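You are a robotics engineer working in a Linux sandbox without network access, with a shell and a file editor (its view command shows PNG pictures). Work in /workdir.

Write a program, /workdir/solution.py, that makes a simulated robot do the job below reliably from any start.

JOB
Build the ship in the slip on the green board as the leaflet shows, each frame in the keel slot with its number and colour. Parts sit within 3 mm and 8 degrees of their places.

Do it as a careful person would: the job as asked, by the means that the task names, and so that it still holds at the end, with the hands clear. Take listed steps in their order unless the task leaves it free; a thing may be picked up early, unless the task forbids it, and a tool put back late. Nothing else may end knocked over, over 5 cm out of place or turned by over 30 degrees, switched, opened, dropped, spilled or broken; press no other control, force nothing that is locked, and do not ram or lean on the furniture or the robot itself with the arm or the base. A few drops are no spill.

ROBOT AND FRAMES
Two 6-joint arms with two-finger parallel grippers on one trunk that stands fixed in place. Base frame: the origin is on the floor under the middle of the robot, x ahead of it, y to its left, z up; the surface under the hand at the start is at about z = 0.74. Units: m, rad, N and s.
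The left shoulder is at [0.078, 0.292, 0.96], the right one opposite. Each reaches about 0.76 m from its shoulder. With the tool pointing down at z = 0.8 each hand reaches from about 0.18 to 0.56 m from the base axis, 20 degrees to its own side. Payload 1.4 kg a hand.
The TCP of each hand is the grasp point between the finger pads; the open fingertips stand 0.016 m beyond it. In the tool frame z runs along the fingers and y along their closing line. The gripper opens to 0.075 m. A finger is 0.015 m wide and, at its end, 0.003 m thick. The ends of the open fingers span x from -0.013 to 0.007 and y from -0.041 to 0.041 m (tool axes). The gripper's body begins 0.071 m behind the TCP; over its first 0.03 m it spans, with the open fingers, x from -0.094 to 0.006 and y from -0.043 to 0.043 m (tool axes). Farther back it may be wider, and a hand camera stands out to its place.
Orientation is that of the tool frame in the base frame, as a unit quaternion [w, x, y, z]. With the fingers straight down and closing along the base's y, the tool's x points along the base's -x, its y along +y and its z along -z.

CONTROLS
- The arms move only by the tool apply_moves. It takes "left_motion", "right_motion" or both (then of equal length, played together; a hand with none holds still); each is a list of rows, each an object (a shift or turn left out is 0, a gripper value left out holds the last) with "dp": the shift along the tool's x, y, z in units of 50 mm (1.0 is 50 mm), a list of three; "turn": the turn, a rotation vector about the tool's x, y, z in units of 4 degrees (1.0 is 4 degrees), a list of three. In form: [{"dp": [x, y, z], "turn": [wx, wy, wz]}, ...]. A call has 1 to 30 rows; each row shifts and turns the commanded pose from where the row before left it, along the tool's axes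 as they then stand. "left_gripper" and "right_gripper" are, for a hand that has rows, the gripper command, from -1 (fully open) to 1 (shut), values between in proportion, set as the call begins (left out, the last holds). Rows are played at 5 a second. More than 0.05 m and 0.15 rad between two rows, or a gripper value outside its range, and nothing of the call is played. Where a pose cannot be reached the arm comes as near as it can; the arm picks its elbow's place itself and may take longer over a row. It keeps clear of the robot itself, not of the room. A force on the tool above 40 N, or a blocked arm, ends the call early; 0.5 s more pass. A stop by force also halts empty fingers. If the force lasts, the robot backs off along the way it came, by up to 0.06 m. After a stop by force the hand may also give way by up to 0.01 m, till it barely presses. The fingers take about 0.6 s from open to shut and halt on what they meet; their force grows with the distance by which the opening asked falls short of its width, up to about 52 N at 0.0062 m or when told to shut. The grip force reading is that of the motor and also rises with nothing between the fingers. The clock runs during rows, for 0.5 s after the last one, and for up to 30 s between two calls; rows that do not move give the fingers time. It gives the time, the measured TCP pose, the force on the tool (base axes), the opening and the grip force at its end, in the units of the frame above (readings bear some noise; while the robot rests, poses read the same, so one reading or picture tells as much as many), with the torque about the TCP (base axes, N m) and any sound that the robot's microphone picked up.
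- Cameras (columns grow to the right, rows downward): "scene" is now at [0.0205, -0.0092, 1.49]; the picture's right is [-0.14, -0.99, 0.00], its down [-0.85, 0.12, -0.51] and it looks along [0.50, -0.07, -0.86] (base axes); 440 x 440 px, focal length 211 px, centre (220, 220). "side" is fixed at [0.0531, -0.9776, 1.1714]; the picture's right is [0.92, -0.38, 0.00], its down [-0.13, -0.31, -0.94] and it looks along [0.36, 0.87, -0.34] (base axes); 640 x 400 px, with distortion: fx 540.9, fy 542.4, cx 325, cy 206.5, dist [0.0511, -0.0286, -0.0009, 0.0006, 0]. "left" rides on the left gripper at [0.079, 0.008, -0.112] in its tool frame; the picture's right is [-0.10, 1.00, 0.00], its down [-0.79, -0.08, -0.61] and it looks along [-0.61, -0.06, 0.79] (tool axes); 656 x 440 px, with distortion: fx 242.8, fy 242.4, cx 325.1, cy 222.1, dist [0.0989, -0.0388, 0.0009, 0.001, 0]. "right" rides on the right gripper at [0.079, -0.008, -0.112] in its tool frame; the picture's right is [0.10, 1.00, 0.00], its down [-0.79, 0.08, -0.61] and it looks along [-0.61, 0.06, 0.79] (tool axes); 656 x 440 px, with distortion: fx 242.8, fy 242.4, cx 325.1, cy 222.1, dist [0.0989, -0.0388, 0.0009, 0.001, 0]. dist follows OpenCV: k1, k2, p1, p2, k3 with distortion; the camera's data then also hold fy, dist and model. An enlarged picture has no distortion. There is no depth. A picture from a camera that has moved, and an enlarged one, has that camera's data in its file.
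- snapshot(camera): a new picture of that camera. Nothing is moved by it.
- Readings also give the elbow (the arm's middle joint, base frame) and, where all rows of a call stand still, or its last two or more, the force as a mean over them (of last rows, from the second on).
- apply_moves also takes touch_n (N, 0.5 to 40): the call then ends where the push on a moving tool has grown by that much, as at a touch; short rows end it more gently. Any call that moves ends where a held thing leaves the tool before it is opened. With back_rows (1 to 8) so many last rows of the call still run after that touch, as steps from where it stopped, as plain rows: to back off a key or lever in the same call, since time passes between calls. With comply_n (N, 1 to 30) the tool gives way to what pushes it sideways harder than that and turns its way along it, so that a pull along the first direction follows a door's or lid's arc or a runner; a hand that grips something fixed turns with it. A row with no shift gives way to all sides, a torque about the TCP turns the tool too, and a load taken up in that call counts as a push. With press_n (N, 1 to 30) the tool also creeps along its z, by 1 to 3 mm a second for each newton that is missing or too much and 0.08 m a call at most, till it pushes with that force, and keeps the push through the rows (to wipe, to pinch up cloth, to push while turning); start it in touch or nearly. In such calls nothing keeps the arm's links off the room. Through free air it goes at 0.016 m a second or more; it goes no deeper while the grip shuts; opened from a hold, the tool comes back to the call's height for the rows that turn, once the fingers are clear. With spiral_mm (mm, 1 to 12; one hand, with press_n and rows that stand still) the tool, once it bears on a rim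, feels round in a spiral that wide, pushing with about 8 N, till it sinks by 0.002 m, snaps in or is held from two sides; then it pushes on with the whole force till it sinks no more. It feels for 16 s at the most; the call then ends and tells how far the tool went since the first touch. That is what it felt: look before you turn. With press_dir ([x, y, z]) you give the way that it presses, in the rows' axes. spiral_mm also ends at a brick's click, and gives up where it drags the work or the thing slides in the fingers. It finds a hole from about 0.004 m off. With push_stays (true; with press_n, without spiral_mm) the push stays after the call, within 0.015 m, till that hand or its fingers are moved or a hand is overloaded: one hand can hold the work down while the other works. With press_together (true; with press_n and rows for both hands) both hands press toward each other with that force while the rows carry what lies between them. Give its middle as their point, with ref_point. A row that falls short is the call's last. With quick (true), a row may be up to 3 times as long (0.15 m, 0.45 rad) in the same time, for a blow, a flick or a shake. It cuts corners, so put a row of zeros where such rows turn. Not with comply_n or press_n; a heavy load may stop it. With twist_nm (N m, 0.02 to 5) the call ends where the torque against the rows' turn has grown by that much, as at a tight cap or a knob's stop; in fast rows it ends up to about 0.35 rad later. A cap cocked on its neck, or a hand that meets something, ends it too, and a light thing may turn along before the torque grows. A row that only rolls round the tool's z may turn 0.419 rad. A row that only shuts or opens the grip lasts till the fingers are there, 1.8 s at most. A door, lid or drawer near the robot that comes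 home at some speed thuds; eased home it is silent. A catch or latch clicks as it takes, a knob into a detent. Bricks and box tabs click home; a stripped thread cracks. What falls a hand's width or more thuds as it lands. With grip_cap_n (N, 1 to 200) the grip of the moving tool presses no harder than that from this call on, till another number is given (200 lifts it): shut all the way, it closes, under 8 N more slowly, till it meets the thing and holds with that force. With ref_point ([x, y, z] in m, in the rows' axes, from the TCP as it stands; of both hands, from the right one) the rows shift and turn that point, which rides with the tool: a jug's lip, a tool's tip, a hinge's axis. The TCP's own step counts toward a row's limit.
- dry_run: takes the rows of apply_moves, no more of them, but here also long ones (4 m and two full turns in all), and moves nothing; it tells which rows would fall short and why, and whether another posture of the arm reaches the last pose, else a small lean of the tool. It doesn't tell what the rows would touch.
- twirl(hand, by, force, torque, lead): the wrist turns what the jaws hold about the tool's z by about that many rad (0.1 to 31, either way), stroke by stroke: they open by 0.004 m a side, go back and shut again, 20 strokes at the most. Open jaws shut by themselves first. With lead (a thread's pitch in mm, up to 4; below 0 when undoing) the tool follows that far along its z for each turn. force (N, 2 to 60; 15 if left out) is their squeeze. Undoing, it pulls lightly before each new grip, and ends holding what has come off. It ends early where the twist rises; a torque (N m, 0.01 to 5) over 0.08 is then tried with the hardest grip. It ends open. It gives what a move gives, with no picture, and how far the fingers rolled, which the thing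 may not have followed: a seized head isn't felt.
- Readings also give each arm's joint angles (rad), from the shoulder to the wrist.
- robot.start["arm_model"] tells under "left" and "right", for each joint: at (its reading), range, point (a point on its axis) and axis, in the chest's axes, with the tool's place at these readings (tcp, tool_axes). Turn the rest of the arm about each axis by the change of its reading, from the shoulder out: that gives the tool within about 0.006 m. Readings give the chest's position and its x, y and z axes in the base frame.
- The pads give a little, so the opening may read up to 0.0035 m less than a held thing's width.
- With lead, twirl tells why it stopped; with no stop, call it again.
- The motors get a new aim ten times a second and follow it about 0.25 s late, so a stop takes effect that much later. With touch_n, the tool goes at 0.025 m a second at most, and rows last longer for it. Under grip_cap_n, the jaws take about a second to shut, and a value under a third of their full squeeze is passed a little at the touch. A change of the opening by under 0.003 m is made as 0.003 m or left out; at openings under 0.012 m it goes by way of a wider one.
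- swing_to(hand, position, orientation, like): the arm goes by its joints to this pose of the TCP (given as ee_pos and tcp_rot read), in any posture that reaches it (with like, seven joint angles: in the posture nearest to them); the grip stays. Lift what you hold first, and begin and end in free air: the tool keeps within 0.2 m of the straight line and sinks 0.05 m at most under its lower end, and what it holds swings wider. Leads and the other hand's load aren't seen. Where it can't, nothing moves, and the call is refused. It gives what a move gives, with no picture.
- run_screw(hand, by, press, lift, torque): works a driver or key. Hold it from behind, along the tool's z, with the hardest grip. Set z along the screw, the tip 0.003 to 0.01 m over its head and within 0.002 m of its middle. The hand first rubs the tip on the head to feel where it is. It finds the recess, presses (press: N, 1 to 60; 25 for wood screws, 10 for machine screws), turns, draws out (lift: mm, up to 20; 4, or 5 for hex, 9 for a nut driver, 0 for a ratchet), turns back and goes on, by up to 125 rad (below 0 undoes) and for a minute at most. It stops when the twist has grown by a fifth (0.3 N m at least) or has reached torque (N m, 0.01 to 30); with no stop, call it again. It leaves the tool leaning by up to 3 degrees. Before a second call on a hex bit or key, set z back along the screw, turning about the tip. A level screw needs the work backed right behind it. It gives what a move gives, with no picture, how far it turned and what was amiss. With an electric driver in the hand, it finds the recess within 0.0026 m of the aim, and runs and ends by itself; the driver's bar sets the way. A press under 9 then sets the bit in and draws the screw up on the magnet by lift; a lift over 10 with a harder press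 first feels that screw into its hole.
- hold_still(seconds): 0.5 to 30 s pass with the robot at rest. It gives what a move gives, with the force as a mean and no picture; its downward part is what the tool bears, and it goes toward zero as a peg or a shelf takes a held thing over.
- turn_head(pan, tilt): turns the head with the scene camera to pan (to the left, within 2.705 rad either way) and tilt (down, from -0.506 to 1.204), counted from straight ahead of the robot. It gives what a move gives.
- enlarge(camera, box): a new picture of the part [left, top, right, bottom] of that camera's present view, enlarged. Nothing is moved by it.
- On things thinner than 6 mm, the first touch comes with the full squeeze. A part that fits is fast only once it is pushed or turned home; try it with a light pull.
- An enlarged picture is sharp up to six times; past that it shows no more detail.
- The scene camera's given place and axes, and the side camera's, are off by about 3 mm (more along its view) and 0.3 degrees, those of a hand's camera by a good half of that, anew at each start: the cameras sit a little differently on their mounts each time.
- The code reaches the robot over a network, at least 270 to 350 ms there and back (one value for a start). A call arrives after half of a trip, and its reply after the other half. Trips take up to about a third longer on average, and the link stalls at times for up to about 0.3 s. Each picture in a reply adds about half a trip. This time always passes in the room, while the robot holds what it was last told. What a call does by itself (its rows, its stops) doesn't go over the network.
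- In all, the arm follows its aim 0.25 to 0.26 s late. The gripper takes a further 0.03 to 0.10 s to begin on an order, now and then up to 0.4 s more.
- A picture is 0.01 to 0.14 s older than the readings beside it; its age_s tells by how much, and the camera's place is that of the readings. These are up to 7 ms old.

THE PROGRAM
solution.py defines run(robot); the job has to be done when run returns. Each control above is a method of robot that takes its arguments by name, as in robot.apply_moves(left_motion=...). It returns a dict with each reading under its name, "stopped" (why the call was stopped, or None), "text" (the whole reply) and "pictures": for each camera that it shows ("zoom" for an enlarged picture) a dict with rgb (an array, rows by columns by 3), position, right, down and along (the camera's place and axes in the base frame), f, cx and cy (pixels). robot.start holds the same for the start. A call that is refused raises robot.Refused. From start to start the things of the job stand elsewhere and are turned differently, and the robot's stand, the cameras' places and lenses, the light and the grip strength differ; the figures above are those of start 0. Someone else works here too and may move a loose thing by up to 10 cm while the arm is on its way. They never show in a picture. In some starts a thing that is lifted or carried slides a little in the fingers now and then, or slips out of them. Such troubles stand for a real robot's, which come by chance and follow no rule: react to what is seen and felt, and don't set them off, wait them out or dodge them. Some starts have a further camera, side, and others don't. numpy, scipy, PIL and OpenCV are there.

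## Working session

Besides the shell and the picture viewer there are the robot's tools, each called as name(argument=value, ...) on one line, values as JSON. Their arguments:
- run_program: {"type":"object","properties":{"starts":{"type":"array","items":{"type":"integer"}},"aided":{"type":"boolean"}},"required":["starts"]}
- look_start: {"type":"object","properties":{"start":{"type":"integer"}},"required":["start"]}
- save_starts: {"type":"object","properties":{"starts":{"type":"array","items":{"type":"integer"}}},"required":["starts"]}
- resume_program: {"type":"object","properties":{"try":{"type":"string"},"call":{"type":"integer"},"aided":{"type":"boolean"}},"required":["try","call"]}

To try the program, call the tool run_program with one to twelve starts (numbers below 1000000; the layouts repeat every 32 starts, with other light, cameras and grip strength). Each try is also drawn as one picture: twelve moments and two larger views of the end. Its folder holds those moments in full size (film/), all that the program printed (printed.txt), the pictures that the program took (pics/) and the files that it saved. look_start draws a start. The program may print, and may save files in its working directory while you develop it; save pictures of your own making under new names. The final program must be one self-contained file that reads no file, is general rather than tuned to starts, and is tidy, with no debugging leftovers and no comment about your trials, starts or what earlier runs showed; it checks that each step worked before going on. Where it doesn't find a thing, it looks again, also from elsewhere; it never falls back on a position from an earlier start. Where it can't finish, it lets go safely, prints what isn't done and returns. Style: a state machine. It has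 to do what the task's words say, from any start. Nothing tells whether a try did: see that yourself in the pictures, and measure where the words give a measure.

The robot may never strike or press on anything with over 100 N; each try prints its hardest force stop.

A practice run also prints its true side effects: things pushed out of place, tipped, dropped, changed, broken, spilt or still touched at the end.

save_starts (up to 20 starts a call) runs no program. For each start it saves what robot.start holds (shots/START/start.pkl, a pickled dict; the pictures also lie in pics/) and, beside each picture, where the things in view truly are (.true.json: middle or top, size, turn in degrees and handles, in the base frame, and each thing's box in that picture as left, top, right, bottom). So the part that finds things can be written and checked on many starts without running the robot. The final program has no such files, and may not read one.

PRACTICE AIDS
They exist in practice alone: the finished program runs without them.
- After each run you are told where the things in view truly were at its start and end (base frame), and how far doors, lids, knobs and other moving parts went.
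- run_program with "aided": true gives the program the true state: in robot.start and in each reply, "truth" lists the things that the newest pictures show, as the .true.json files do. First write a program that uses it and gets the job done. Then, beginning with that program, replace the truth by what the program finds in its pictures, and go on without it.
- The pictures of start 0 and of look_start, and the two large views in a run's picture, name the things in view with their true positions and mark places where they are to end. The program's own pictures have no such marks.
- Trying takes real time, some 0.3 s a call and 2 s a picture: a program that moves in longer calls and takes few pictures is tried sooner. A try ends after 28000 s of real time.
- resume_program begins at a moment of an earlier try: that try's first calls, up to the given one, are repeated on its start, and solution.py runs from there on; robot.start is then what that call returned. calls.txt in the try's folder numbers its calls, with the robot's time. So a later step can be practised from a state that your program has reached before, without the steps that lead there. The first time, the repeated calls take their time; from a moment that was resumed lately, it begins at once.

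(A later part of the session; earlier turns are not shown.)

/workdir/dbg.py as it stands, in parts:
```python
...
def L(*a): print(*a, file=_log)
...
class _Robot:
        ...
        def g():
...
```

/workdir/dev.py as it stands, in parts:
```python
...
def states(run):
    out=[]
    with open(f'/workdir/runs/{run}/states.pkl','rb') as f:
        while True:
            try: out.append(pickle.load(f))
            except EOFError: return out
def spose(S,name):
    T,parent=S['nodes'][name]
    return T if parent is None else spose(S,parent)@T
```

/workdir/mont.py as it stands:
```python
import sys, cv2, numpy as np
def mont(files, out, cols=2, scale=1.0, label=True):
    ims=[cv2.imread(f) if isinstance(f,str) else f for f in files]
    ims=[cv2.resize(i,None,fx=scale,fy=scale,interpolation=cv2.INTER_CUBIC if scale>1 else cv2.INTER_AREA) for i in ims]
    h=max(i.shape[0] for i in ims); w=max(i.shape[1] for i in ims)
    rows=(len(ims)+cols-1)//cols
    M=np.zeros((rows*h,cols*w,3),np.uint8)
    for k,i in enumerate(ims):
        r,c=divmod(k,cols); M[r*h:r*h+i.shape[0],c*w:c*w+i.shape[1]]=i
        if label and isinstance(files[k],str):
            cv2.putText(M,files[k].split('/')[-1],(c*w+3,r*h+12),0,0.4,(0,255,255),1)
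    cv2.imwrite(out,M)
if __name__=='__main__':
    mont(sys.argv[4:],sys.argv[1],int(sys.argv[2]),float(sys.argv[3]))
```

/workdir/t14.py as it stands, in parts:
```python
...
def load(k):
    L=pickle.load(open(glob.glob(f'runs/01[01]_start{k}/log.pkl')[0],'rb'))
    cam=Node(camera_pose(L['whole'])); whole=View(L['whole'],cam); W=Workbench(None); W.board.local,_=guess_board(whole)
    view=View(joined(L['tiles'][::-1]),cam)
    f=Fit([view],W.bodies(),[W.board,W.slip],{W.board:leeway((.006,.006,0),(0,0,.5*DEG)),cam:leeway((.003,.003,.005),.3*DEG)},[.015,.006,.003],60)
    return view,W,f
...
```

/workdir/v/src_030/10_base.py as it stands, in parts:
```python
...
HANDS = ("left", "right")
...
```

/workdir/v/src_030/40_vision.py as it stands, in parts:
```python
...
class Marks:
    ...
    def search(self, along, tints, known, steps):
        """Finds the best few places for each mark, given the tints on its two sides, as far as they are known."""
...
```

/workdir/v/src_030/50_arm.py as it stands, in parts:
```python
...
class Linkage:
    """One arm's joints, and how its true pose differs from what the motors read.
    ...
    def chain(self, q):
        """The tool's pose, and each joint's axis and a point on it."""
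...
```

```bash
cd /workdir && cat src/40_vision.py; cat dbg.py; cat mk.sh build.sh
```

```text
# ----------------------------------------------------------------------------- seeing
# The models are drawn as a camera would see them, and their poses are changed until the drawn
# edges and grid lines lie on those of the pictures.

TINT_SPREAD = np.array([0.5, 0.2, 0.22], np.float32)    # how far a surface may stray from its colour
TINT_STEP = np.array([0.2, 0.09, 0.11], np.float32)     # a step in colour that makes a fair edge


def tint(rgb):
    """Log brightness and two log colour ratios."""
    r, g, b = np.moveaxis(np.log(np.maximum(rgb, 0) + np.float32(10)), -1, 0)
    return np.stack([0.4 * r + 0.45 * g + 0.15 * b, r - g, b - g], -1)


def shade(up):
    """Share of a surface's colour that shows, by the upward part of its normal."""
    return np.array([0.56, 0.56, 0.5]) + np.where(up > 0, 0.46, 0.12)[:, None] * up[:, None]


def camera_pose(picture):
    axes = np.array([picture["right"], picture["down"], picture["along"]]).T
    return pose(picture["position"], square_up(axes))


class View:
    """An undistorted picture and the camera node that took it."""

    def __init__(self, picture, camera):
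        self.camera = camera
        self.f, self.centre = picture["f"], np.array([picture["cx"], picture["cy"]]) - 0.5
        self.rgb = cv2.GaussianBlur(np.asarray(picture["rgb"], np.float32), (0, 0), 0.6)
        self.height, self.width = self.rgb.shape[:2]
        self.gain = None

    def pixels(self, seen):
        return self.f * seen[..., :2] / np.maximum(seen[..., 2:], 1e-3) + self.centre

    def project(self, points):
        return self.pixels(apply(inv(self.camera.pose), points))

    def around(self, points, margin):
        """The piece of the view that shows the points, with a margin in pixels."""
        uv, size = self.project(points), np.array([self.width, self.height])
        low = np.clip(uv.min(0) - margin, 0, size - 8).astype(int)
        high = np.clip(uv.max(0) + margin, low + 8, size).astype(int)
        piece = copy.copy(self)
        piece.rgb, piece.centre = self.rgb[low[1]:high[1], low[0]:high[0]], self.centre - low
        piece.width, piece.height = high - low
        return piece

    def inside(self, uv, margin=0):
        return ((uv >= margin) & (uv <= np.array([self.width, self.height]) - 1 - margin)).all(-1)

    def sample(self, uv, image=None):
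        return cv2.remap(self.rgb if image is None else image, uv.astype(np.float32), None, cv2.INTER_LINEAR,
                         borderMode=cv2.BORDER_REPLICATE)


def zoomed(robot, name, camera, points, least):
    """A view from a camera, enlarged to the piece that holds the points, but to no less than a share of the whole."""
    lens = robot.start["pictures"][name]
    size = np.array(lens["rgb"].shape[1::-1])
    low, high = np.zeros(2), size
    if points is not None:
        seen = apply(inv(camera.pose), points)
        uv = lens["f"] * seen[:, :2] / np.maximum(seen[:, 2:], 0.02) + (lens["cx"], lens["cy"])
        low, high = np.clip(uv.min(0) - 40 * least, 0, size), np.clip(uv.max(0) + 40 * least, 0, size)
    half = size * np.clip(np.max((high - low) / size), least, 1) / 2
    middle = np.clip((low + high) / 2, half, size - half)
    box = np.rint(np.r_[middle - half, middle + half]).astype(int).tolist()
    return View(robot.enlarge(camera=name, box=box)["pictures"]["zoom"], camera)


def cut_near(loop, near=0.02):
    out = []
    for a, b in zip(loop, np.roll(loop, -1, 0)):
        if a[2] >= near:
            out.append(a)
        if (a[2] >= near) != (b[2] >= near):
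            out.append(a + (b - a) * (near - a[2]) / (b[2] - a[2]))
    return np.array(out).reshape(-1, 3)


class Drawing:
    """Bodies as a view should show them: per pixel the face, and per face its colour and body."""

    def __init__(self, view, bodies):
        self.view = view
        self.nearness = np.zeros((view.height, view.width), np.float32)
        self.face = np.zeros((view.height, view.width), np.int32)
        colours, owners = [np.zeros((1, 3))], [[-1]]
        to_camera, count = inv(view.camera.pose), 1
        for index, body in enumerate(bodies):
            T, shape = body.pose, body.shape
            self.paint(shape, to_camera @ T, count)
            colours.append(shape.colours * shade(shape.normals @ T[2, :3]))
            owners.append([index] * len(shape.normals))
            count += len(shape.normals)
        self.colours, self.owners = np.vstack(colours).astype(np.float32), np.concatenate(owners)
        if view.gain is None:
            view.gain = self.exposure()

    def paint(self, shape, T, offset):
        view, first = self.view, shape.first[:-1]
        seen, normals = apply(T, shape.points), shape.normals @ T[:3, :3].T
        plane = np.sum(seen[first] * normals, 1)
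        uv = view.pixels(seen)
        near, far = np.minimum.reduceat(seen[:, 2], first), np.maximum.reduceat(seen[:, 2], first)
        low, high = np.minimum.reduceat(uv, first), np.maximum.reduceat(uv, first)
        size = np.array([view.width, view.height])
        shown = (plane < -1e-6) & (far > 0.02) & (((high >= 0) & (low < size)).all(1) | (near < 0.02))
        for k in np.flatnonzero(shown):
            span = slice(shape.first[k], shape.first[k + 1])
            if near[k] < 0.02:
                loops = [view.pixels(cut_near(loop)) for loop in np.split(seen[span], shape.cuts[k])]
                loops = [loop for loop in loops if len(loop)]
                low[k], high[k] = np.vstack(loops).min(0), np.vstack(loops).max(0)
            else:
                loops = np.split(uv[span], shape.cuts[k]) if len(shape.cuts[k]) else [uv[span]]
            x0, y0 = max(int(low[k, 0]), 0), max(int(low[k, 1]), 0)
            x1, y1 = min(int(high[k, 0]) + 2, view.width), min(int(high[k, 1]) + 2, view.height)
            if x1 <= x0 or y1 <= y0:
                continue
            mask = np.zeros((y1 - y0, x1 - x0), np.uint8)
            cv2.fillPoly(mask, [np.rint((loop - (x0, y0)) * 8).astype(np.int32) for loop in loops], 1, shift=3)
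            a, b, c = (normals[k] / plane[k]).tolist()
            xs = (np.arange(x0, x1, dtype=np.float32) - float(view.centre[0])) * (a / view.f)
            ys = (np.arange(y0, y1, dtype=np.float32) - float(view.centre[1])) * (b / view.f) + c
            nearness = np.clip(xs + ys[:, None], float(1 / far[k]), float(1 / max(near[k], 0.02)))
            front = (nearness > self.nearness[y0:y1, x0:x1]) & mask.view(bool)
            np.copyto(self.nearness[y0:y1, x0:x1], nearness, where=front)
            np.copyto(self.face[y0:y1, x0:x1], offset + k, where=front)

    def exposure(self):
        """Per colour, how much brighter the picture is than the drawing."""
        drawn, seen = self.colours[self.face[::4, ::4]].reshape(-1, 3), self.view.rgb[::4, ::4].reshape(-1, 3)
        alike = (drawn.sum(1) > 200) & (np.abs(tint(drawn) - tint(seen)) < (0.9, 0.3, 0.35)).all(1)
        if alike.sum() < 200:
            return np.ones(3, np.float32)
        return np.median((seen[alike] + 5) / (drawn[alike] + 5), 0).astype(np.float32)

    def at(self, uv):
        x, y = np.clip(np.rint(uv).astype(int), 0, (self.view.width - 1, self.view.height - 1)).T
        return self.face[y, x], 1 / np.maximum(self.nearness[y, x], 1e-3)


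def points_along(view, T, starts, ends, spacing):
    """Points spread over the segments, `spacing` pixels apart: segment, own place, pixel, direction, depth."""
    a, b = apply(T, starts), apply(T, ends)
    length = norm(b - a, axis=1)
    depth = np.maximum(np.minimum(a[:, 2], b[:, 2]), 0.1)
    counts = np.floor(length * view.f / depth / 2 + RNG.random(len(a))).astype(int)
    which = np.repeat(np.arange(len(a)), counts)
    share = ((np.arange(len(which)) - np.repeat(np.cumsum(counts) - counts, counts) + 0.5) / counts[which])[:, None]
    own = starts[which] + share * (ends - starts)[which]
    seen = apply(T, own)
    uv = view.pixels(seen)
    step = view.pixels(seen + ((b - a)[which] / counts[which, None])) - uv
    run = np.floor(np.cumsum(np.minimum(norm(step, axis=1), spacing)) / spacing)
    keep = (np.diff(run, prepend=0) > 0) & (seen[:, 2] > 0.03) & view.inside(uv, 4)
    return which[keep], own[keep], uv[keep], unit(step[keep]), seen[keep, 2]


class Marks:
    """Points on one body's edges or grid lines, with the places across them where the picture has the like."""
    CHOICES = 4

    def __init__(self, drawing, index, body, reach, printed):
        view, shape = drawing.view, body.shape
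        self.view, self.body, self.printed = view, body, printed
        T = inv(view.camera.pose) @ body.pose
        if printed:
            which, own, uv, along, depth = points_along(view, T, shape.lines[:, 0], shape.lines[:, 1], 22)
        else:
            edges = shape.edges
            sight = inv(T)[:3, 3] - edges[:, :3]
            front_a, front_b = np.sum(sight * edges[:, 6:9], 1) > 0, np.sum(sight * edges[:, 9:12], 1) > 0
            edges = edges[np.where(edges[:, 12] > 0, front_a != front_b, front_a | front_b)]
            spacing = np.clip(norm(shape.high - shape.low) * view.f / max(T[2, 3], 0.1) / 40, 3, 9)
            which, own, uv, along, depth = points_along(view, T, edges[:, :3], edges[:, 3:6], spacing)
        across = np.c_[-along[:, 1], along[:, 0]]
        faces, depths = (np.stack(sides, 1) for sides in zip(drawing.at(uv - 2 * across), drawing.at(uv + 2 * across)))
        mine, known = drawing.owners[faces] == index, drawing.colours[faces].any(2)
        tints = tint(drawing.colours[faces])
        if printed:
            keep = mine.all(1) & (view.f * 0.02 / depth > 12)
        else:
            bulge = 0.007 * mine * edges[which, 12:]    # a round body stands out in front of its outline
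            clear = (depths + bulge).min(1) > depth * (1 - 5 / view.f) - 0.0005
            keep = clear & mine.any(1) & (norm((tints[:, 1] - tints[:, 0]) / TINT_STEP, axis=1) > 0.9)
        self.own, self.uv, self.across, self.depth = own[keep], uv[keep], across[keep], depth[keep]
        if len(self.own):
            steps = int(np.clip(reach * view.f / np.median(self.depth), 2.5, 60)) + 4
            self.search(along[keep], tints[keep], known[keep], steps)

    def search(self, along, tints, known, steps):
        """Finds the best few places for each mark, given the tints on its two sides, as far as they are known."""
        view = self.view
        offsets = np.arange(-steps, steps + 1)
        line = self.uv[:, None] + offsets[None, :, None] * self.across[:, None]
        slides = (-4, -2, 0, 2, 4) if self.printed else (-1.5, 0, 1.5)
        profile = sum(view.sample(line + slide * along[:, None]) for slide in slides) / (len(slides) * view.gain)
        colour = tint(profile)
        if self.printed:
            sides, light = np.stack([colour[:, :-6], colour[:, 6:]], 2), colour[..., 0]
            response = (light[:, 2:-4] + 2 * light[:, 3:-3] + light[:, 4:-2]) / 4 - sides[..., 0].mean(2)
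            strength = np.clip((light[:, 3:-3] - sides[..., 0].max(2) - 0.02) / 0.08, 0, 1)
        else:
            sides = np.stack([colour[:, 1:-5], colour[:, 5:-1]], 2)
            response = norm(profile[:, 4:-2] - profile[:, 2:-4], axis=2)
            expected, change = (tints[:, 1:] - tints[:, :1]) / TINT_STEP, (colour[:, 4:-2] - colour[:, 2:-4]) / TINT_STEP
            step = np.where(known.all(1)[:, None], np.sum(change * unit(expected), 2), 0.7 * norm(change, axis=2))
            strength = np.clip((step - 0.15) / (0.35 * np.minimum(norm(expected, axis=2), 4)), 0, 1)
        stray = (sides - tints[:, None]) / TINT_SPREAD * known[:, None, :, None]
        stray[..., 0] *= np.where(stray[..., 0] < 0, 0.7, 1)            # shadows are common
        strength = strength / (1 + (np.sum(stray ** 2, (2, 3)) / 5) ** 2)
        left, middle, right = response[:, :-2], response[:, 1:-1], response[:, 2:]
        strength = strength[:, 1:-1] * ((middle > left) & (middle >= right)) * view.inside(line[:, 4:-4], 2)
        place = offsets[4:-4] + 0.5 * (left - right) / np.minimum(left - 2 * middle + right, -1e-6)
        best = np.argsort(-strength, axis=1)[:, :self.CHOICES]
        self.strength = np.take_along_axis(strength, best, 1)
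        self.offset = np.where(self.strength > 0, np.take_along_axis(place, best, 1), 0)

    def slope(self, node):
        """How the marks move across themselves, in pixels, for a twist of the node in its own axes."""
        sign = int(self.body.rides_on(node)) - int(self.view.camera.rides_on(node))
        if sign == 0:
            return np.zeros((len(self.own), 6))
        ray = (self.uv - self.view.centre) / self.view.f
        push = np.c_[self.across, -np.sum(self.across * ray, 1)] * (self.view.f / self.depth)[:, None]
        to_node = inv(node.pose)
        push = push @ (to_node @ self.view.camera.pose)[:3, :3].T
        return sign * np.c_[push, np.cross(apply(to_node @ self.body.pose, self.own), push)]

    def misses(self):
        return self.offset - np.sum((self.view.project(apply(self.body.pose, self.own)) - self.uv) * self.across, 1)[:, None]

    def agreement(self):
        """For each mark, from 0 to 1, how well the picture bears it out."""
        width = np.maximum(1.0, 0.0003 * self.view.f / self.depth)[:, None]
        return np.max(np.minimum(2 * self.strength, 1) * np.exp(-0.5 * (self.misses() / width) ** 2), 1)


def leeway(shift, turn, pivot=(0, 0, 0), axes=np.eye(3)):
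    """The twists by which a node may well be off: shifts along `axes` and turns about them through `pivot`."""
    shift, turn = axes * np.broadcast_to(shift, 3), axes * np.broadcast_to(turn, 3)
    return np.block([[shift, skew(pivot) @ turn], [np.zeros((3, 3)), turn]])


class Fit:
    """Moves the nodes in `free` (node: leeway) until the bodies in `watched` match the views."""

    def __init__(self, views, bodies, watched, free, reaches, starts=24):
        self.free = free
        self.base = {node: node.local for node in free}
        self.spans = dict(zip(free, np.split(np.arange(sum(b.shape[1] for b in free.values())),
                                             np.cumsum([b.shape[1] for b in free.values()]))))
        self.x = np.zeros(sum(len(span) for span in self.spans.values()))
        self.spread = np.eye(len(self.x))
        for stage, reach in enumerate(reaches):
            self.marks = []
            for view in views:
                drawing = Drawing(view, bodies)
                for body in watched:
                    for printed in (False, True)[:1 + bool(len(body.shape.lines))]:
                        marks = Marks(drawing, bodies.index(body), body, reach, printed)
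                        if len(marks.own):
                            self.marks.append(marks)
            if self.marks and free:
                self.solve(reach, starts if stage == 0 else 1)

    def solve(self, reach, starts):
        marks = self.marks
        slope = np.vstack([np.hstack([m.slope(node) @ basis for node, basis in self.free.items()]) for m in marks])
        offset = np.vstack([m.offset for m in marks]) + (slope @ self.x)[:, None]
        strength = np.vstack([m.strength for m in marks])
        per_metre = np.concatenate([m.view.f / m.depth for m in marks])
        fine = np.hypot(0.5, 0.00012 * per_metre)
        x = self.x + RNG.standard_normal((starts, len(self.x))) * (np.arange(starts) > 0)[:, None]
        widest = reach / (4 if starts > 1 else 2.5)
        for blur in np.r_[np.geomspace(widest, 0.0001, 10), 0, 0, 0]:
            width = np.hypot(fine, blur * per_metre)
            miss = offset - (x @ slope.T)[:, :, None]
            like = strength * np.exp(-0.5 * (miss / width[:, None]) ** 2)
            share = like / (like.sum(2, keepdims=True) + 0.1)
            weight = 0.25 / width ** 2
            normal = np.einsum("sn,ni,nj->sij", share.sum(2) * weight, slope, slope, optimize=True) + np.eye(x.shape[1])
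            x = np.linalg.solve(normal, ((np.sum(share * offset, 2) * weight) @ slope)[..., None])[..., 0]
        best = np.argmax(0.25 * np.log(like.sum(2) + 0.1).sum(1) - 0.5 * np.sum(x * x, 1))
        self.x, self.spread = x[best], inv(normal[best])
        for node, basis in self.free.items():
            node.local = self.base[node] @ twist_pose(basis @ self.x[self.spans[node]])

    def undo(self):
        for node, local in self.base.items():
            node.local = local

    def covariance(self, node):
        span = self.spans[node]
        return self.free[node] @ self.spread[np.ix_(span, span)] @ self.free[node].T

    def support(self, bodies=None, views=None):
        """The share of the marks that the pictures bear out, and how many marks there are."""
        values = [m.agreement() for m in self.marks if m.body in (bodies or [m.body]) and m.view in (views or [m.view])]
        values = np.concatenate(values) if values else np.zeros(0)
        return values.sum() / (len(values) + 3), len(values)


def match_colours(view, bodies, tool, basis):
    """Moves a tool that may be far off, within its leeway, until its camera sees the drawn colours."""
    drawing = Drawing(view, bodies)
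    uv = RNG.random((2500, 2)) * (view.width - 1, view.height - 1)
    face, depth = drawing.at(uv)
    fixed = np.array([not body.rides_on(tool) for body in bodies] + [False])
    keep = fixed[drawing.owners[face]]
    points = (np.c_[(uv - view.centre) / view.f, np.ones(len(uv))] * depth[:, None])[keep]
    expected = tint(drawing.colours[face[keep]])
    free = (fixed[drawing.owners[drawing.face]] | (drawing.face == 0)).astype(np.float32)
    seen = tint(cv2.GaussianBlur(view.rgb, (0, 0), 1.5) / view.gain)
    mount, middle, spread = view.camera.local, np.zeros(6), np.eye(6)
    for count in (1200, 500, 400, 300, 300, 300, 300):
        tries = RNG.multivariate_normal(middle, spread, count)
        uv = view.pixels(apply(inv(twist_pose(tries @ basis.T) @ mount) @ mount, points))
        weight = view.inside(uv) * view.sample(uv, free)
        stray = np.sum(((view.sample(uv, seen) - expected) / TINT_SPREAD) ** 2, 2)
        score = np.sum(weight / (1 + stray / 3), 1) / (weight.sum(1) + 20) - 0.0005 * np.sum(tries ** 2, 1)
        best = tries[np.argsort(-score)[:30]]
        middle, spread = best.mean(0), 1.5 * np.cov(best.T)
    tool.local = tool.local @ twist_pose(basis @ middle)




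# ---- development instrumentation
import os, time, pickle, traceback
LIMIT = int(os.environ.get('X', 0)) or __LIMIT__
RESUME = __RESUME__
DROPS = __DROPS__
REAL_LIMIT = __REAL__
_states = open('states.pkl', 'wb')
_log = open('log.txt', 'w', buffering=1)
_looks = open('looks.pkl', 'wb'); _n = [0]; _moves = open('moves.pkl', 'wb')
np.set_printoptions(precision=1, suppress=True, linewidth=250)
def L(*a): print(*a, file=_log)
def _overlay(view, fit):
    im = np.clip(view.rgb, 0, 255).astype(np.uint8)[:, :, ::-1].copy()
    for m in fit.marks:
        if m.view is not view: continue
        for p, a in zip(view.project(apply(m.body.pose, m.own)), m.agreement()):
            c = (0, 0, 255) if a < 0.4 else ((255, 255, 0) if m.printed else ((255, 0, 0) if m.body not in fit.free else (255, 0, 255)))
            x, y = np.rint(p).astype(int); im[max(y, 0):y + 2, max(x, 0):x + 2] = c
    return im
class _Robot:
    def __init__(s, r): s.r, s.start, s.Refused, s.calls, s.last, s.drop = r, r.start, r.Refused, 0, r.start, None
    def __getattr__(s, k):
        def f(**kw):
            if k == 'apply_moves' and s.drop is not None:
                m = next(a for a in kw if a.endswith('motion')); n = int(s.drop * len(kw[m])); s.drop = None
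                if n: f(**{m: kw[m][:n]})
                out = f(**{m: [{}] * 2, m.replace('motion', 'gripper'): 0.0 if s.last[m.replace('motion', 'grip_width')] < 0.02 else -1.0})
                out = f(**{m: [{}] * 4, m.replace('motion', 'gripper'): 1.0})
                L('   INJECTED DROP'); return dict(out, stopped='the held thing left the tool')
            s.calls += 1; out = getattr(s.r, k)(**kw)
            if k != 'enlarge': pickle.dump((s.calls, k, kw, {a: b for a, b in out.items() if a != 'pictures'}), _moves); _moves.flush()
            if 'truth' in out: s.truth = out['truth']
            if k == 'apply_moves':
                s.last = out
                if out['stopped']: L('   STOP', out['stopped'])
            return out
        return f
def _nodes(B): return {'board': B.bench.board, 'slip': B.bench.slip, 'left': B.arms[0].tool, 'right': B.arms[1].tool, **{p.name: p for p in B.bench.parts}}
_PART, _ARM = 'seated failures astray merit unsearched'.split(), 'drift fresh lag command parked calibrated q width'.split()
def _snap(B, name):
    N = _nodes(B); key = {id(n): k for k, n in N.items()}; K = lambda n: key.get(id(n)); p = B.plan
    return dict(calls=B.robot.calls, state=name, nodes={k: (n.local, K(n.parent)) for k, n in N.items()}, head=B.bench.head and B.bench.head.local,
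                parts={p.name: {a: copy.copy(getattr(p, a)) for a in _PART} for p in B.bench.parts},
                arms=[dict({k: copy.copy(getattr(a, k)) for k in _ARM}, error=a.linkage.error, doubt=a.linkage.doubt, camera=a.camera.local) for a in B.arms],
                arm=B.arm and B.arm.hand, part=K(B.part), anchor=B.anchor, aim=B.aim.copy(), fetched=[K(p) for p in B.fetched],
                plan=p and (p.cost, p.arm.hand, p.grip, p.width, (K(p.place.host), *p.place[1:])))
def _restore(B, S):
    N = _nodes(B); A = {a.hand: a for a in B.arms}
    for k, (local, parent) in S['nodes'].items(): N[k].local, N[k].parent = local, N.get(parent)
    if S['head'] is not None: B.bench.head = Node(S['head'])
    for k, d in S['parts'].items(): N[k].__dict__.update(d)
    for a, d in zip(B.arms, S['arms']):
        d = dict(d); a.linkage.error, a.linkage.doubt, a.camera.local = d.pop('error'), d.pop('doubt'), d.pop('camera'); a.__dict__.update(d)
        for finger, side in zip(a.fingers, (1, -1)): finger.local = pose((0, side * a.width / 2, 0))
    B.arm, B.part, B.anchor, B.aim, B.fetched = A.get(S['arm']), N.get(S['part']), S['anchor'], S['aim'], [N[k] for k in S['fetched']]
    if S['plan']: c, h, g, w, pl = S['plan']; B.plan = Plan(c, A[h], g, w, Place(N[pl[0]], *pl[1:]))
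def _load(run, calls, state=None):
    with open(f'/workdir/runs/{run}/states.pkl', 'rb') as f:
        while True:
            S = pickle.load(f)
            if S['calls'] == calls and state in (None, S['state']): return S
def _wrap(B):
    global Fit
    F0 = Fit
    class Fit(F0):
        def __init__(s, views, bodies, watched, free, reaches, starts=24):
            super().__init__(views, bodies, watched, free, reaches, starts)
            arm = next((a for a in B.arms if a.tool in free), None)
            if arm:
                _n[0] += 1; cv2.imwrite(f'f{_n[0]:03d}.jpg', _overlay(views[0], s), [1, 85])
                for v in views[1:]: cv2.imwrite(f'{"w" if v.camera is arm.camera else "h"}{_n[0]:03d}.jpg', _overlay(v, s), [1, 85])
                if 0: pickle.dump((_n[0], B.robot.calls, B.part.name, views[0].f, views[0].centre, views[0].gain, views[0].camera.pose, cv2.imencode('.jpg', np.clip(views[0].rgb, 0, 255).astype(np.uint8), [1, 95])[1], {**{p.name: p.pose for p in B.bench.known_parts()}, 'board': B.bench.board.pose, 'f0': arm.fingers[0].pose, 'f1': arm.fingers[1].pose}, B.anchor is not None), _looks); _looks.flush()
                t = pose_twist(inv(s.base[arm.tool]) @ arm.tool.local)
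                st = s.support(B.bench.landmarks + [p for p in B.bench.parts if p.seated], [v for v in views if v.camera is arm.camera])
                txt = f'   f{_n[0]:03d} v{len(views)} tool{t[:3] / MM}{t[3:] / DEG} st {st[0]:.2f}/{st[1]}'
                for node in free:
                    if node is not arm.tool and node is not B.bench.head:
                        t = pose_twist(inv(s.base[node]) @ node.local); su = s.support([node] if node is not arm.camera else arm.fingers, views[:1])
                        if su[1] or node is B.part: txt += f' | {getattr(node, "name", "cam")} {su[0]:.2f}/{su[1]} {t[:3] / MM}{t[3:] / DEG}'
                        if views[-1].camera is not arm.camera and node is B.part: su = s.support([node], views[-1:]); txt += f' head {su[0]:.2f}/{su[1]}'
                L(txt)
    def state(name):
        f = getattr(B, name)
        def g():
            L(f'[{B.robot.calls} t={B.robot.last.get("time", 0):.0f} real={time.time() - t0:.0f} cpu={time.process_time():.0f}] {name} {B.part.name if B.part else ""}')
            pickle.dump(_snap(B, name), _states); _states.flush()
            if name == 'choose' and (sum(p.seated for p in B.bench.parts) >= LIMIT or time.time() - t0 > REAL_LIMIT): return B.finish
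            if name == 'carry' and DROPS and B.plan.place.host is B.part.host and B.part.name not in dropped and _rng.random() < DROPS:
                dropped.append(B.part.name); B.robot.drop = _rng.random()
            try: out = f()
            except Exception as e: L('   EXC', repr(e)); raise
            if name == 'check' and 'truth' in B.robot.__dict__:
                th = B.robot.truth; th = th['things'] if isinstance(th, dict) else th
                me = apply(B.part.pose, B.part.shape.middle); t = min(th, key=lambda t: norm(t['centre'] - me))
                L('   TRUTH', t['name'], t['centre'], t.get('foot_top_z'), t['yaw'], t['tilt'], 'mine', me / MM)
            if name == 'survey':
                L('   missing', [f'{p.name} {p.merit:.2f}' for p in B.bench.parts if p.merit < SURE and not p.seated])
            if name == 'comb': L(f'   merit {B.part.merit:.2f}', apply(B.part.pose, B.part.shape.middle) / MM, f'tilt {tilt_of(B.part.pose) / DEG:.0f}')
            if name == 'choose' and B.plan and out.__name__ in ('approach', 'calibrate'):
                p = B.plan; L(f'   plan {B.part.name} {p.arm.hand} cost {p.cost:.1f} spot {apply(p.grip, PAD) / MM} lean {np.degrees(np.arcsin(-p.grip[2, 0])):.0f} to {getattr(p.place.host, "name", "board/slip")} {p.place.local[:3, 3] / MM}')
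            return out
        g.__name__ = name; setattr(B, name, g)
    t0 = time.time(); dropped = []; _rng = np.random.default_rng()
    for name in __STATES__: state(name)
    dp0 = B.depth
    def depth():
        B.gaps = off0
        try: return dp0()
        finally: B.gaps = gaps
    B.depth = depth
    off0 = B.gaps; ta0 = B.tool_at; gate = [0]
    def tool_at(g): gate[0] = g[0]; return ta0(g)
    def gaps():
        g = off0(); pl = B.plan.place; t = pose_twist(inv(pl.host.pose @ pl.local) @ B.part.pose); G = g / MM; long = np.ptp(B.part.kind.ends)
        L(f'      gate {gate[0]:g} f{_n[0]:03d} {G[0]}{G[1] if long else ""} r{t[3:] / DEG} aim {B.aim[:1 + bool(long), :2].ravel() / MM} d {(B.arm.aimed_pose() - B.arm.tool.pose)[:3, 3] / MM} F {np.array(B.robot.last[B.arm.hand + "_force"])} w {B.arm.width / MM:.1f}')
        return g
    B.gaps = gaps; B.tool_at = tool_at
def run(robot):
    if RESUME: robot.start = pickle.load(open(f'/workdir/runs/{RESUME[0]}/start.pkl', 'rb'))
    pickle.dump(robot.start, open('start.pkl', 'wb'))
    B = Builder(_Robot(robot)); _wrap(B)
    if RESUME:
        S = _load(*RESUME); _restore(B, S); B.robot.calls = S['calls']; first = B.prepare
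        def prepare(): B.prepare = first; return getattr(B, S['state'])
        B.prepare = prepare
    try: B.run()
    except Exception as e: L(traceback.format_exc()); print('CRASH', repr(e))
#!/bin/bash
# [R="'030_start1',57,'approach'"] [D=0.2] [T=4500] mk.sh LIMIT: dev build with instrumentation
cd /workdir
ST=$(python3 - <<'P'
import re
s=open('src/80_build.py').read(); a=s.index('# --- states'); b=s.index('# ---',a+10)
print(re.findall(r'def (\w+)\(self\)',s[a:b]))
P
)
sed "s/__LIMIT__/${1:-19}/; s/__RESUME__/(${R})/; s/__DROPS__/${D:-0}/; s/__REAL__/${T:-4500}/; s/__STATES__/$ST/" dbg.py > v/dbg_.py
./build.sh v/dbg_.py
#!/bin/bash
# usage: build.sh [extra file]
cd /workdir; cat $(ls src/*.py | sort) $1 > solution.py; python3 -m py_compile solution.py && wc -l solution.py
```

```bash
cd /workdir && cat t46.py; cat dev.py | head -60; cat t33.py; cat sm.py
```

```text
import re,sys,glob,numpy as np
pat=sys.argv[2] if len(sys.argv)>2 else 'frame'
for d in sorted(glob.glob(f'runs/{sys.argv[1]}*')):
    out=None; seen=set()
    for l in open(d+'/log.txt'):
        m=re.match(r'\s+plan (.*) (left|right) cost (\S+) spot \[(.*?)\] lean (\S+) to (\S+)',l)
        if m: head=f"{d.split('start')[1]:>2} {m[1][:9].replace('frame ','f')} {m[2][0]} c{m[3]} x{m[4].split()[0]} l{m[5]}"; ok=re.search(pat,m[1]) and (m[6]!='board/slip' or 'keel' in m[1])
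        m=re.match(r'\[.*\] (\w+) (.*)',l)
        if m:
            st=m[1]
            if st=='work_in' and ok: out=head+':'
            elif out: print(out); out=None
        m=re.match(r'\s+gate (\S+) (f\d+) \[(.*?)\](\[.*?\])? r',l)
        if m and out and m[2] not in seen:
            seen.add(m[2]); g=[float(x) for x in m[3].split()]
            if pat=='frame':
                if g[2]<45: out+=f' {g[0]:.1f}@{g[2]:.0f}'
            elif m[4]: h=[float(x) for x in m[4][1:-1].split()]; out+=f' ({g[0]:.1f},{g[1]:.1f})@{g[2]:.0f}/({h[0]:.1f})@{h[2]:.0f}'
            else: out+=f' ({g[0]:.1f},{g[1]:.1f})@{g[2]:.1f}'
import glob, json, pickle, sys, time, os
exec(compile(''.join(open(f).read() for f in sorted(glob.glob('/workdir/src/[0-8]*.py'))),'lib','exec'))
from mont import mont
np.set_printoptions(precision=2,suppress=True,linewidth=200)
def loadpic(f):
    d=json.load(open(f.replace('.png','.json'))); d['rgb']=cv2.imread(f)[:,:,::-1].copy()
    if 'dist' in d:
        K=np.array([[d['f'],0,d['cx']-.5],[0,d['fy'],d['cy']-.5],[0,0,1]]); K2=K.copy(); K2[1,1]=d['f']
        d['rgb']=cv2.undistort(d['rgb'],K,np.array(d['dist']),None,K2)
    return d
def overlay(view,fit,s=1.0,crop=None):
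    im=cv2.resize(np.clip(view.rgb,0,255).astype(np.uint8)[:,:,::-1],None,fx=s,fy=s,interpolation=cv2.INTER_CUBIC)
    for m in fit.marks:
        if m.view is not view: continue
        for p,a in zip(view.project(apply(m.body.pose,m.own)),m.agreement()):
            c=(0,0,255) if a<0.4 else ((255,255,0) if m.printed else (255,0,0))
            x,y=np.rint((p+.5)*s-.5).astype(int); im[max(y,0):y+2,max(x,0):x+2]=c
    if crop: im=im[int(crop[1]*s):int(crop[3]*s),int(crop[0]*s):int(crop[2]*s)]
    return im
def drawn(view,bodies):
    d=Drawing(view,bodies); return np.clip(d.colours[d.face]*view.gain,0,255).astype(np.uint8)[:,:,::-1]
def plot(Y,w=600,h=230):
    Y=np.array(Y); im=np.full((h,w,3),255,np.uint8); lo,hi=Y.min(),Y.max(); f=lambda v:(h-10-(v-lo)/(hi-lo)*(h-20))
    st=10**np.floor(np.log10(hi-lo)); st/=2 if (hi-lo)/st<3 else 1
    for v in np.arange(np.ceil(lo/st)*st,hi,st): cv2.line(im,(0,int(f(v))),(w,int(f(v))),(220,)*3); cv2.putText(im,f'{v:.1f}',(0,int(f(v))),0,.4,(0,0,0))
    for y,c in zip(Y.T,[(0,0,255),(0,160,0),(255,0,0),(0,160,255),(200,0,200),(0,0,0)]):
        cv2.polylines(im,[np.c_[np.linspace(30,w-5,len(y)),f(y)].astype(np.int32)],False,c,1,cv2.LINE_AA)
    return im
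def states(run):
    out=[]
    with open(f'/workdir/runs/{run}/states.pkl','rb') as f:
        while True:
            try: out.append(pickle.load(f))
            except EOFError: return out
def spose(S,name):
    T,parent=S['nodes'][name]
    return T if parent is None else spose(S,parent)@T
from dev import *
class R: pass
def world(k):
    W=Workbench(None); B,P=pickle.load(open(f'v/surv{k}.pkl','rb')); W.board.local=B
    for p in W.parts:
        T,p.merit=P[p.name]
        if p.kind is CASK and T[0,2]>.5: T=T@turned_about(p.shape.middle,(np.pi,0,0))
        p.put(T,W.board)
    r=R(); r.start=pickle.load(open(f'shots/{k}/start.pkl','rb')); return W,[Arm(r,h) for h in HANDS]
def desc(pl):
    lean=np.degrees(np.arcsin(-pl.grip[2,0])); return f"{pl.arm.hand[0].upper()}{pl.cost:.0f}/{lean:.0f}"
if __name__=='__main__':
  for k in map(int,sys.argv[1:]):
    W,arms=world(k); out=[]; t0=time.time(); fetched=[]
    while True:
        p=hemmed_in(W,arms)
        if not p or p in fetched: break
        try:
            pl=make_plan(W,arms,p,True); p.put(pl.place.host.pose@pl.place.local,pl.place.host); out.append(f'[early {p.name} {desc(pl)} to {p.pose[:3,3]} {p.pose[:3,2]}]')
        except Trouble: out.append(f'[early {p.name} FAIL]')
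        fetched.append(p)
    out.append(f'{time.time()-t0:.0f}s')
    for p in W.parts:
        s=p.name.replace('frame ','f')+':'
        try:
            if not p.found: raise Trouble
            for n in range(3):
                pl=make_plan(W,arms,p); s+=desc(pl)
                p.put(pl.place.host.pose@pl.place.local,pl.place.host)
                if pl.place.host is p.host: break
                s+='>' if pl.place.gates is BOARD_WAY[0] else '>>'
        except Trouble as e: s+='FAIL'; p.put(p.host.pose@p.seat,p.host)
        p.merit=2; p.seated=True; out.append(s)
    print(k,f'{time.time()-t0:.0f}s',' '.join(out),flush=True)
#!/usr/bin/env python3
# sm.py RUNPREFIX [-v part]: one line per part attempt
import sys,re,glob
for d in sorted(glob.glob(f'/workdir/runs/{sys.argv[1]}*'),key=lambda d:(d.split('_')[0],int(d.split('start')[1].split('_')[0]))):
    try: lines=open(d+'/log.txt').read().split('\n')
    except FileNotFoundError: continue
    out=[]; cur=None; t='?'
    for l in lines:
        m=re.match(r'\[(\d+) t=(\d+) real=(\d+)(?: cpu=\d+)?\] (\w+) ?(.*)',l)
        if m:
            t=m[2]
            if m[4]=='approach': out.append(f'{m[5].replace("frame ","f").replace(" ","_")}@{m[1]}{arm}:'); last=None
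            elif m[4] in('seek','survey') and out: out[-1]+=f' <{m[4]}@{m[1]}>'
            continue
        m=re.match(r'\s+plan .* (left|right) cost .* to (\S+) \[(.*)\]',l)
        if m: arm=m[1][0].upper()+('~' if m[2]=='board/slip' and 'keel' not in l else '')
        m=re.match(r'\s+gate (\S+)',l)
        if m and out:
            if m[1]==last: out[-1]=out[-1][:-1]+str(min(9,int(out[-1][-1])+1)) if out[-1][-1].isdigit() else out[-1]+'1'
            else: out[-1]+='1'
            last=m[1]
        if 'EXC' in l or 'STOP' in l or 'Error' in l or ('missing' in l and '[]' not in l):
            e='!'+l.strip().replace('EXC Trouble','')[:70]+' '; last=None
            if sum(o.startswith(e) for o in out)<3: out.append(e)
    print(d.split('/')[-1],f't={t}',' '.join(out))
```

```bash
cd /workdir; ls runs | tail -30; nproc; free -g
```

```text
025_start6
026_start0
026_start1
026_start4
026_start6
027_start1
027_start10
027_start11
027_start3
027_start5
027_start7
027_start8
027_start9
028_start0
028_start8
029_start0
029_start4
029_start6
030_start10
030_start11
030_start12
030_start13
030_start14
030_start15
030_start2
030_start3
030_start5
030_start7
030_start8
030_start9
2
               total        used        free      shared  buff/cache   available
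Mem:               3           0           3           0           0           3
Swap:              0           0           0
```

```bash
cd /workdir && cat > t48.py <<'EOF'
# per placement: posture, lean, looks needed
from dev import *
import re
for d in sorted(glob.glob(f'runs/{sys.argv[1]}*')):
    run=d.split('/')[1]; S=states(run); rows=[]
    st=pickle.load(open(d+'/start.pkl','rb')); L={h:Linkage(st,h) for h in HANDS}
    for a,b in zip(S,S[1:]):
        if a['state']=='work_in' and re.search(sys.argv[2],a['part']) and (a['plan'][4][0]!='board'):
            arm=a['arms'][HANDS.index(a['arm'])]; q=arm['q']; g=a['plan'][2]
            j=L[a['arm']].chain(q)[2]; T=spose(a,a['arm'])
            yaw=np.degrees(np.arctan2(-T[0,1],T[1,1]))
            per=3 if re.search('deck$|keel',a['part']) else 2
            print(f"{run[9:]:>2} {a['part']:10} {a['arm'][0]} c{a['plan'][0]:4.1f} lean{np.degrees(np.arcsin(-g[2,0])):4.0f} yaw{yaw:5.0f} q{np.round(q,1)} str{norm(j[3]-j[1]):.2f} n{(b['calls']-a['calls'])//per:3d} {'' if b['state']=='release' else b['state']}")
EOF
python3 t48.py 030 'deck$|keel' | sort -k2,3 -s
```

```text
10 aft deck   r c 7.2 lean  28 yaw   91 q[ 0.6  1.   0.9  0.9  1.1 -1. ] str0.49 n  6 
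11 aft deck   r c 4.0 lean  14 yaw   89 q[ 0.5  1.   0.9  1.1  1.3 -1. ] str0.49 n  7 
12 aft deck   r c 1.9 lean   7 yaw  -64 q[0.5 0.6 1.5 1.1 1.8 1.6] str0.42 n  5 
14 aft deck   r c 4.7 lean  28 yaw   45 q[ 0.6  0.9  1.   0.6  1.4 -0. ] str0.48 n  9 
15 aft deck   r c 5.9 lean  28 yaw  -45 q[0.7 0.9 0.9 1.3 2.1 1.4] str0.49 n  3 
 2 aft deck   r c 4.8 lean  28 yaw   45 q[ 0.5  0.8  1.3  0.6  1.4 -0.3] str0.45 n  3 
 3 aft deck   r c 4.2 lean  28 yaw   75 q[ 0.4  0.8  1.1  0.8  1.1 -0.8] str0.47 n 10 
 5 aft deck   r c 1.9 lean   7 yaw  112 q[ 0.5  0.8  1.2  1.1  1.4 -1.5] str0.45 n  5 
 7 aft deck   r c 1.9 lean   7 yaw   90 q[ 0.7  0.5  1.6  0.8  1.4 -0.9] str0.40 n  4 
 8 aft deck   r c 2.2 lean  -0 yaw   90 q[ 0.6  0.7  1.4  1.   1.5 -0.9] str0.43 n  5 
 9 aft deck   r c 1.9 lean   7 yaw   64 q[ 0.4  0.6  1.5  1.   1.4 -0.7] str0.42 n  5 
10 fore deck  r c 3.1 lean   7 yaw  109 q[ 0.5  0.9  1.   1.3  1.4 -1.5] str0.48 n 25 
11 fore deck  r c 2.1 lean   7 yaw  -72 q[0.3 0.9 1.  1.2 1.8 1.6] str0.48 n 12 
12 fore deck  r c 1.9 lean   7 yaw   65 q[ 0.3  0.4  1.8  0.8  1.4 -0.9] str0.37 n  3 
14 fore deck  r c 4.0 lean  14 yaw   61 q[ 0.4  0.9  1.   0.9  1.3 -0.5] str0.48 n  4 
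15 fore deck  r c 1.9 lean   7 yaw   70 q[ 0.3  0.7  1.3  1.   1.4 -0.9] str0.44 n  7 
 2 fore deck  r c 2.9 lean  -7 yaw  -90 q[0.2 0.9 1.1 1.2 1.5 1.7] str0.47 n 10 
 3 fore deck  r c 3.1 lean  14 yaw   62 q[ 0.2  0.9  1.   1.1  1.3 -0.8] str0.48 n 11 
 5 fore deck  r c 1.9 lean   7 yaw   65 q[ 0.2  0.6  1.4  1.   1.4 -0.9] str0.42 n  4 
 7 fore deck  r c 2.6 lean   7 yaw  -72 q[0.4 0.3 1.9 0.9 1.7 1.6] str0.34 n  5 
 8 fore deck  r c 2.1 lean  -0 yaw   64 q[ 0.3  0.5  1.6  1.   1.5 -0.8] str0.40 n  3 
 9 fore deck  r c 1.9 lean   7 yaw   71 q[ 0.1  0.5  1.7  1.   1.4 -1.1] str0.39 n  6 
10 keel       l c 1.5 lean  14 yaw  -90 q[ 0.6  0.8  1.2  0.8  1.3 -1. ] str0.46 n  3 
14 keel       l c 4.2 lean  35 yaw  -90 q[ 0.4  1.   1.   0.9  0.9 -1.1] str0.48 n  5 
11 keel       r c 1.8 lean  14 yaw   90 q[ 0.4  0.9  1.1  1.   1.3 -1.1] str0.47 n  7 
12 keel       r c 1.3 lean   7 yaw   90 q[ 0.5  0.5  1.7  0.8  1.4 -1.1] str0.38 n  4 
13 keel       r c 3.0 lean  28 yaw   90 q[ 0.4  0.9  1.1  0.9  1.  -1. ] str0.47 n  6 
15 keel       r c 1.3 lean   7 yaw   90 q[ 0.5  0.8  1.2  1.   1.4 -1. ] str0.46 n  4 
 2 keel       r c 2.8 lean  21 yaw   90 q[ 0.4  1.   1.   1.1  1.2 -1.2] str0.48 n  5 
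 3 keel       r c 2.5 lean  21 yaw   90 q[ 0.4  0.9  1.   1.   1.1 -1.2] str0.48 n  4 
 5 keel       r c 1.3 lean   7 yaw   90 q[ 0.4  0.7  1.4  1.   1.4 -1.2] str0.44 n  4 
 7 keel       r c 3.1 lean   7 yaw   90 q[ 0.6  0.4  1.8  0.7  1.4 -1. ] str0.37 n  4 
 8 keel       r c 1.3 lean   7 yaw   90 q[ 0.5  0.5  1.7  0.8  1.4 -1. ] str0.39 n  5 
 9 keel       r c 1.3 lean   7 yaw   90 q[ 0.3  0.6  1.6  1.   1.4 -1.2] str0.39 n  3 
```

```bash
cd /workdir && python3 t48.py 030 'frame' | awk '{print $0}' | sed 's/  */ /g' | awk '{n=$0; sub(/.* n ?/,"",n); if (n+0>=6) print}'; python3 t48.py 030 'frame' | wc -l;  python3 t48.py 030 'house|grat|cask|caps|mast' | sed 's/  */ /g' | awk '{n=$0; sub(/.* n ?/,"",n); if (n+0>=6) print}'; python3 t48.py 030 'house|grat|cask|caps|mast' | wc -l
```

```text
10 frame 9 l c 3.0 lean 35 yaw 0 q[0.9 0.9 1. 0.7 2. 0.8] str0.48 n 7 
11 frame 3 l c 2.1 lean 35 yaw -0 q[0.7 0.8 1.2 0.7 1.9 0.7] str0.46 n 9 
11 frame 5 l c 3.0 lean 42 yaw 0 q[0.8 1. 1. 0.7 2.1 0.8] str0.48 n 16 
11 frame 7 l c 5.1 lean 56 yaw 1 q[0.9 1. 1. 0.4 2.3 0.8] str0.48 n 34 
12 frame 5 r c 4.4 lean 21 yaw -0 q[0.5 0.4 1.8 0.5 1.8 0.4] str0.37 n 31 
12 frame 8 r c 3.2 lean 35 yaw -0 q[ 0.3 -0. 2.3 0.1 1.8 0.2] str0.26 n 17 
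13 frame 5 l c 2.2 lean 35 yaw -0 q[0.7 0.9 1.1 0.7 2. 0.6] str0.47 n 7 
13 frame 6 l c 2.6 lean 42 yaw -0 q[0.8 0.9 1.1 0.6 2.1 0.7] str0.47 n 8 
13 frame 8 l c 4.5 lean 49 yaw 0 q[0.9 1. 0.9 0.6 2.2 0.7] str0.49 n 8 
13 frame 9 l c 6.5 lean 56 yaw -0 q[1. 1.1 0.7 0.6 2.3 0.7] str0.50 n 6 
14 frame 8 l c 2.9 lean 42 yaw 0 q[0.8 0.9 1. 0.6 2. 0.7] str0.48 n 7 
14 frame 9 l c 4.2 lean 49 yaw -0 q[0.9 1. 1. 0.5 2.2 0.6] str0.48 n 9 
15 frame 3 l c 1.9 lean 28 yaw 0 q[0.8 0.8 1.2 0.8 1.9 0.6] str0.45 n 10 
15 frame 6 l c 2.9 lean 42 yaw 0 q[0.9 0.9 1. 0.7 2.1 0.7] str0.48 n 9 
15 frame 7 l c 8.7 lean 49 yaw 0 q[1. 1. 0.9 0.7 2.3 0.7] str0.49 n 8 
 2 frame 3 l c 2.3 lean 35 yaw -0 q[0.7 0.9 1. 0.8 2. 0.6] str0.48 n 6 
 2 frame 4 l c 3.0 lean 42 yaw -0 q[0.8 0.9 1.1 0.6 2.1 0.6] str0.47 n 9 
 2 frame 6 l c 4.6 lean 49 yaw -0 q[0.9 1.1 0.8 0.7 2.2 0.7] str0.49 n 6 
 3 frame 4 l c 2.3 lean 35 yaw 0 q[0.8 0.9 1. 0.7 2. 0.7] str0.48 n 6 
 3 frame 5 l c 2.8 lean 42 yaw 0 q[0.8 0.9 1. 0.6 2.1 0.7] str0.47 n 7 
 5 frame 2 l c 1.8 lean 35 yaw -0 q[0.8 0.7 1.3 0.6 2. 0.7] str0.44 n 10 
 5 frame 4 l c 3.6 lean 42 yaw -0 q[0.9 0.9 1.1 0.7 2.1 0.8] str0.47 n 6 
 5 frame 5 l c 7.6 lean 42 yaw -0 q[1. 1. 0.8 0.8 2.1 0.8] str0.50 n 10 
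 7 frame 4 l c 1.9 lean 28 yaw 0 q[1. 0.6 1.5 0.8 2. 0.8] str0.42 n 7 
 8 frame 4 l c 2.8 lean 35 yaw 0 q[1. 0.8 1.2 0.8 2. 0.8] str0.46 n 9 
 8 frame 5 r c 4.4 lean 21 yaw 0 q[0.4 0.4 1.7 0.6 1.7 0.5] str0.38 n 13 
 8 frame 9 r c 2.6 lean 35 yaw 0 q[0.1 0. 2.3 0.2 1.7 0.2] str0.26 n 6 
 9 frame 2 l c 2.0 lean 28 yaw 0 q[1. 0.9 1. 0.9 2. 0.8] str0.48 n 6 
 9 frame 3 r c 3.8 lean 14 yaw -0 q[0.4 0.6 1.4 0.9 1.7 0.4] str0.43 n 27 
108
11 grating r c 4.2 lean 7 yaw 89 q[ 0.4 0.9 1. 1.1 1.5 -1.1] str0.48 n 11 
 9 fore mast r c 1.4 lean 14 yaw -0 q[0.1 0.3 1.5 1.1 1.6 0.1] str0.42 n 6 
65
```

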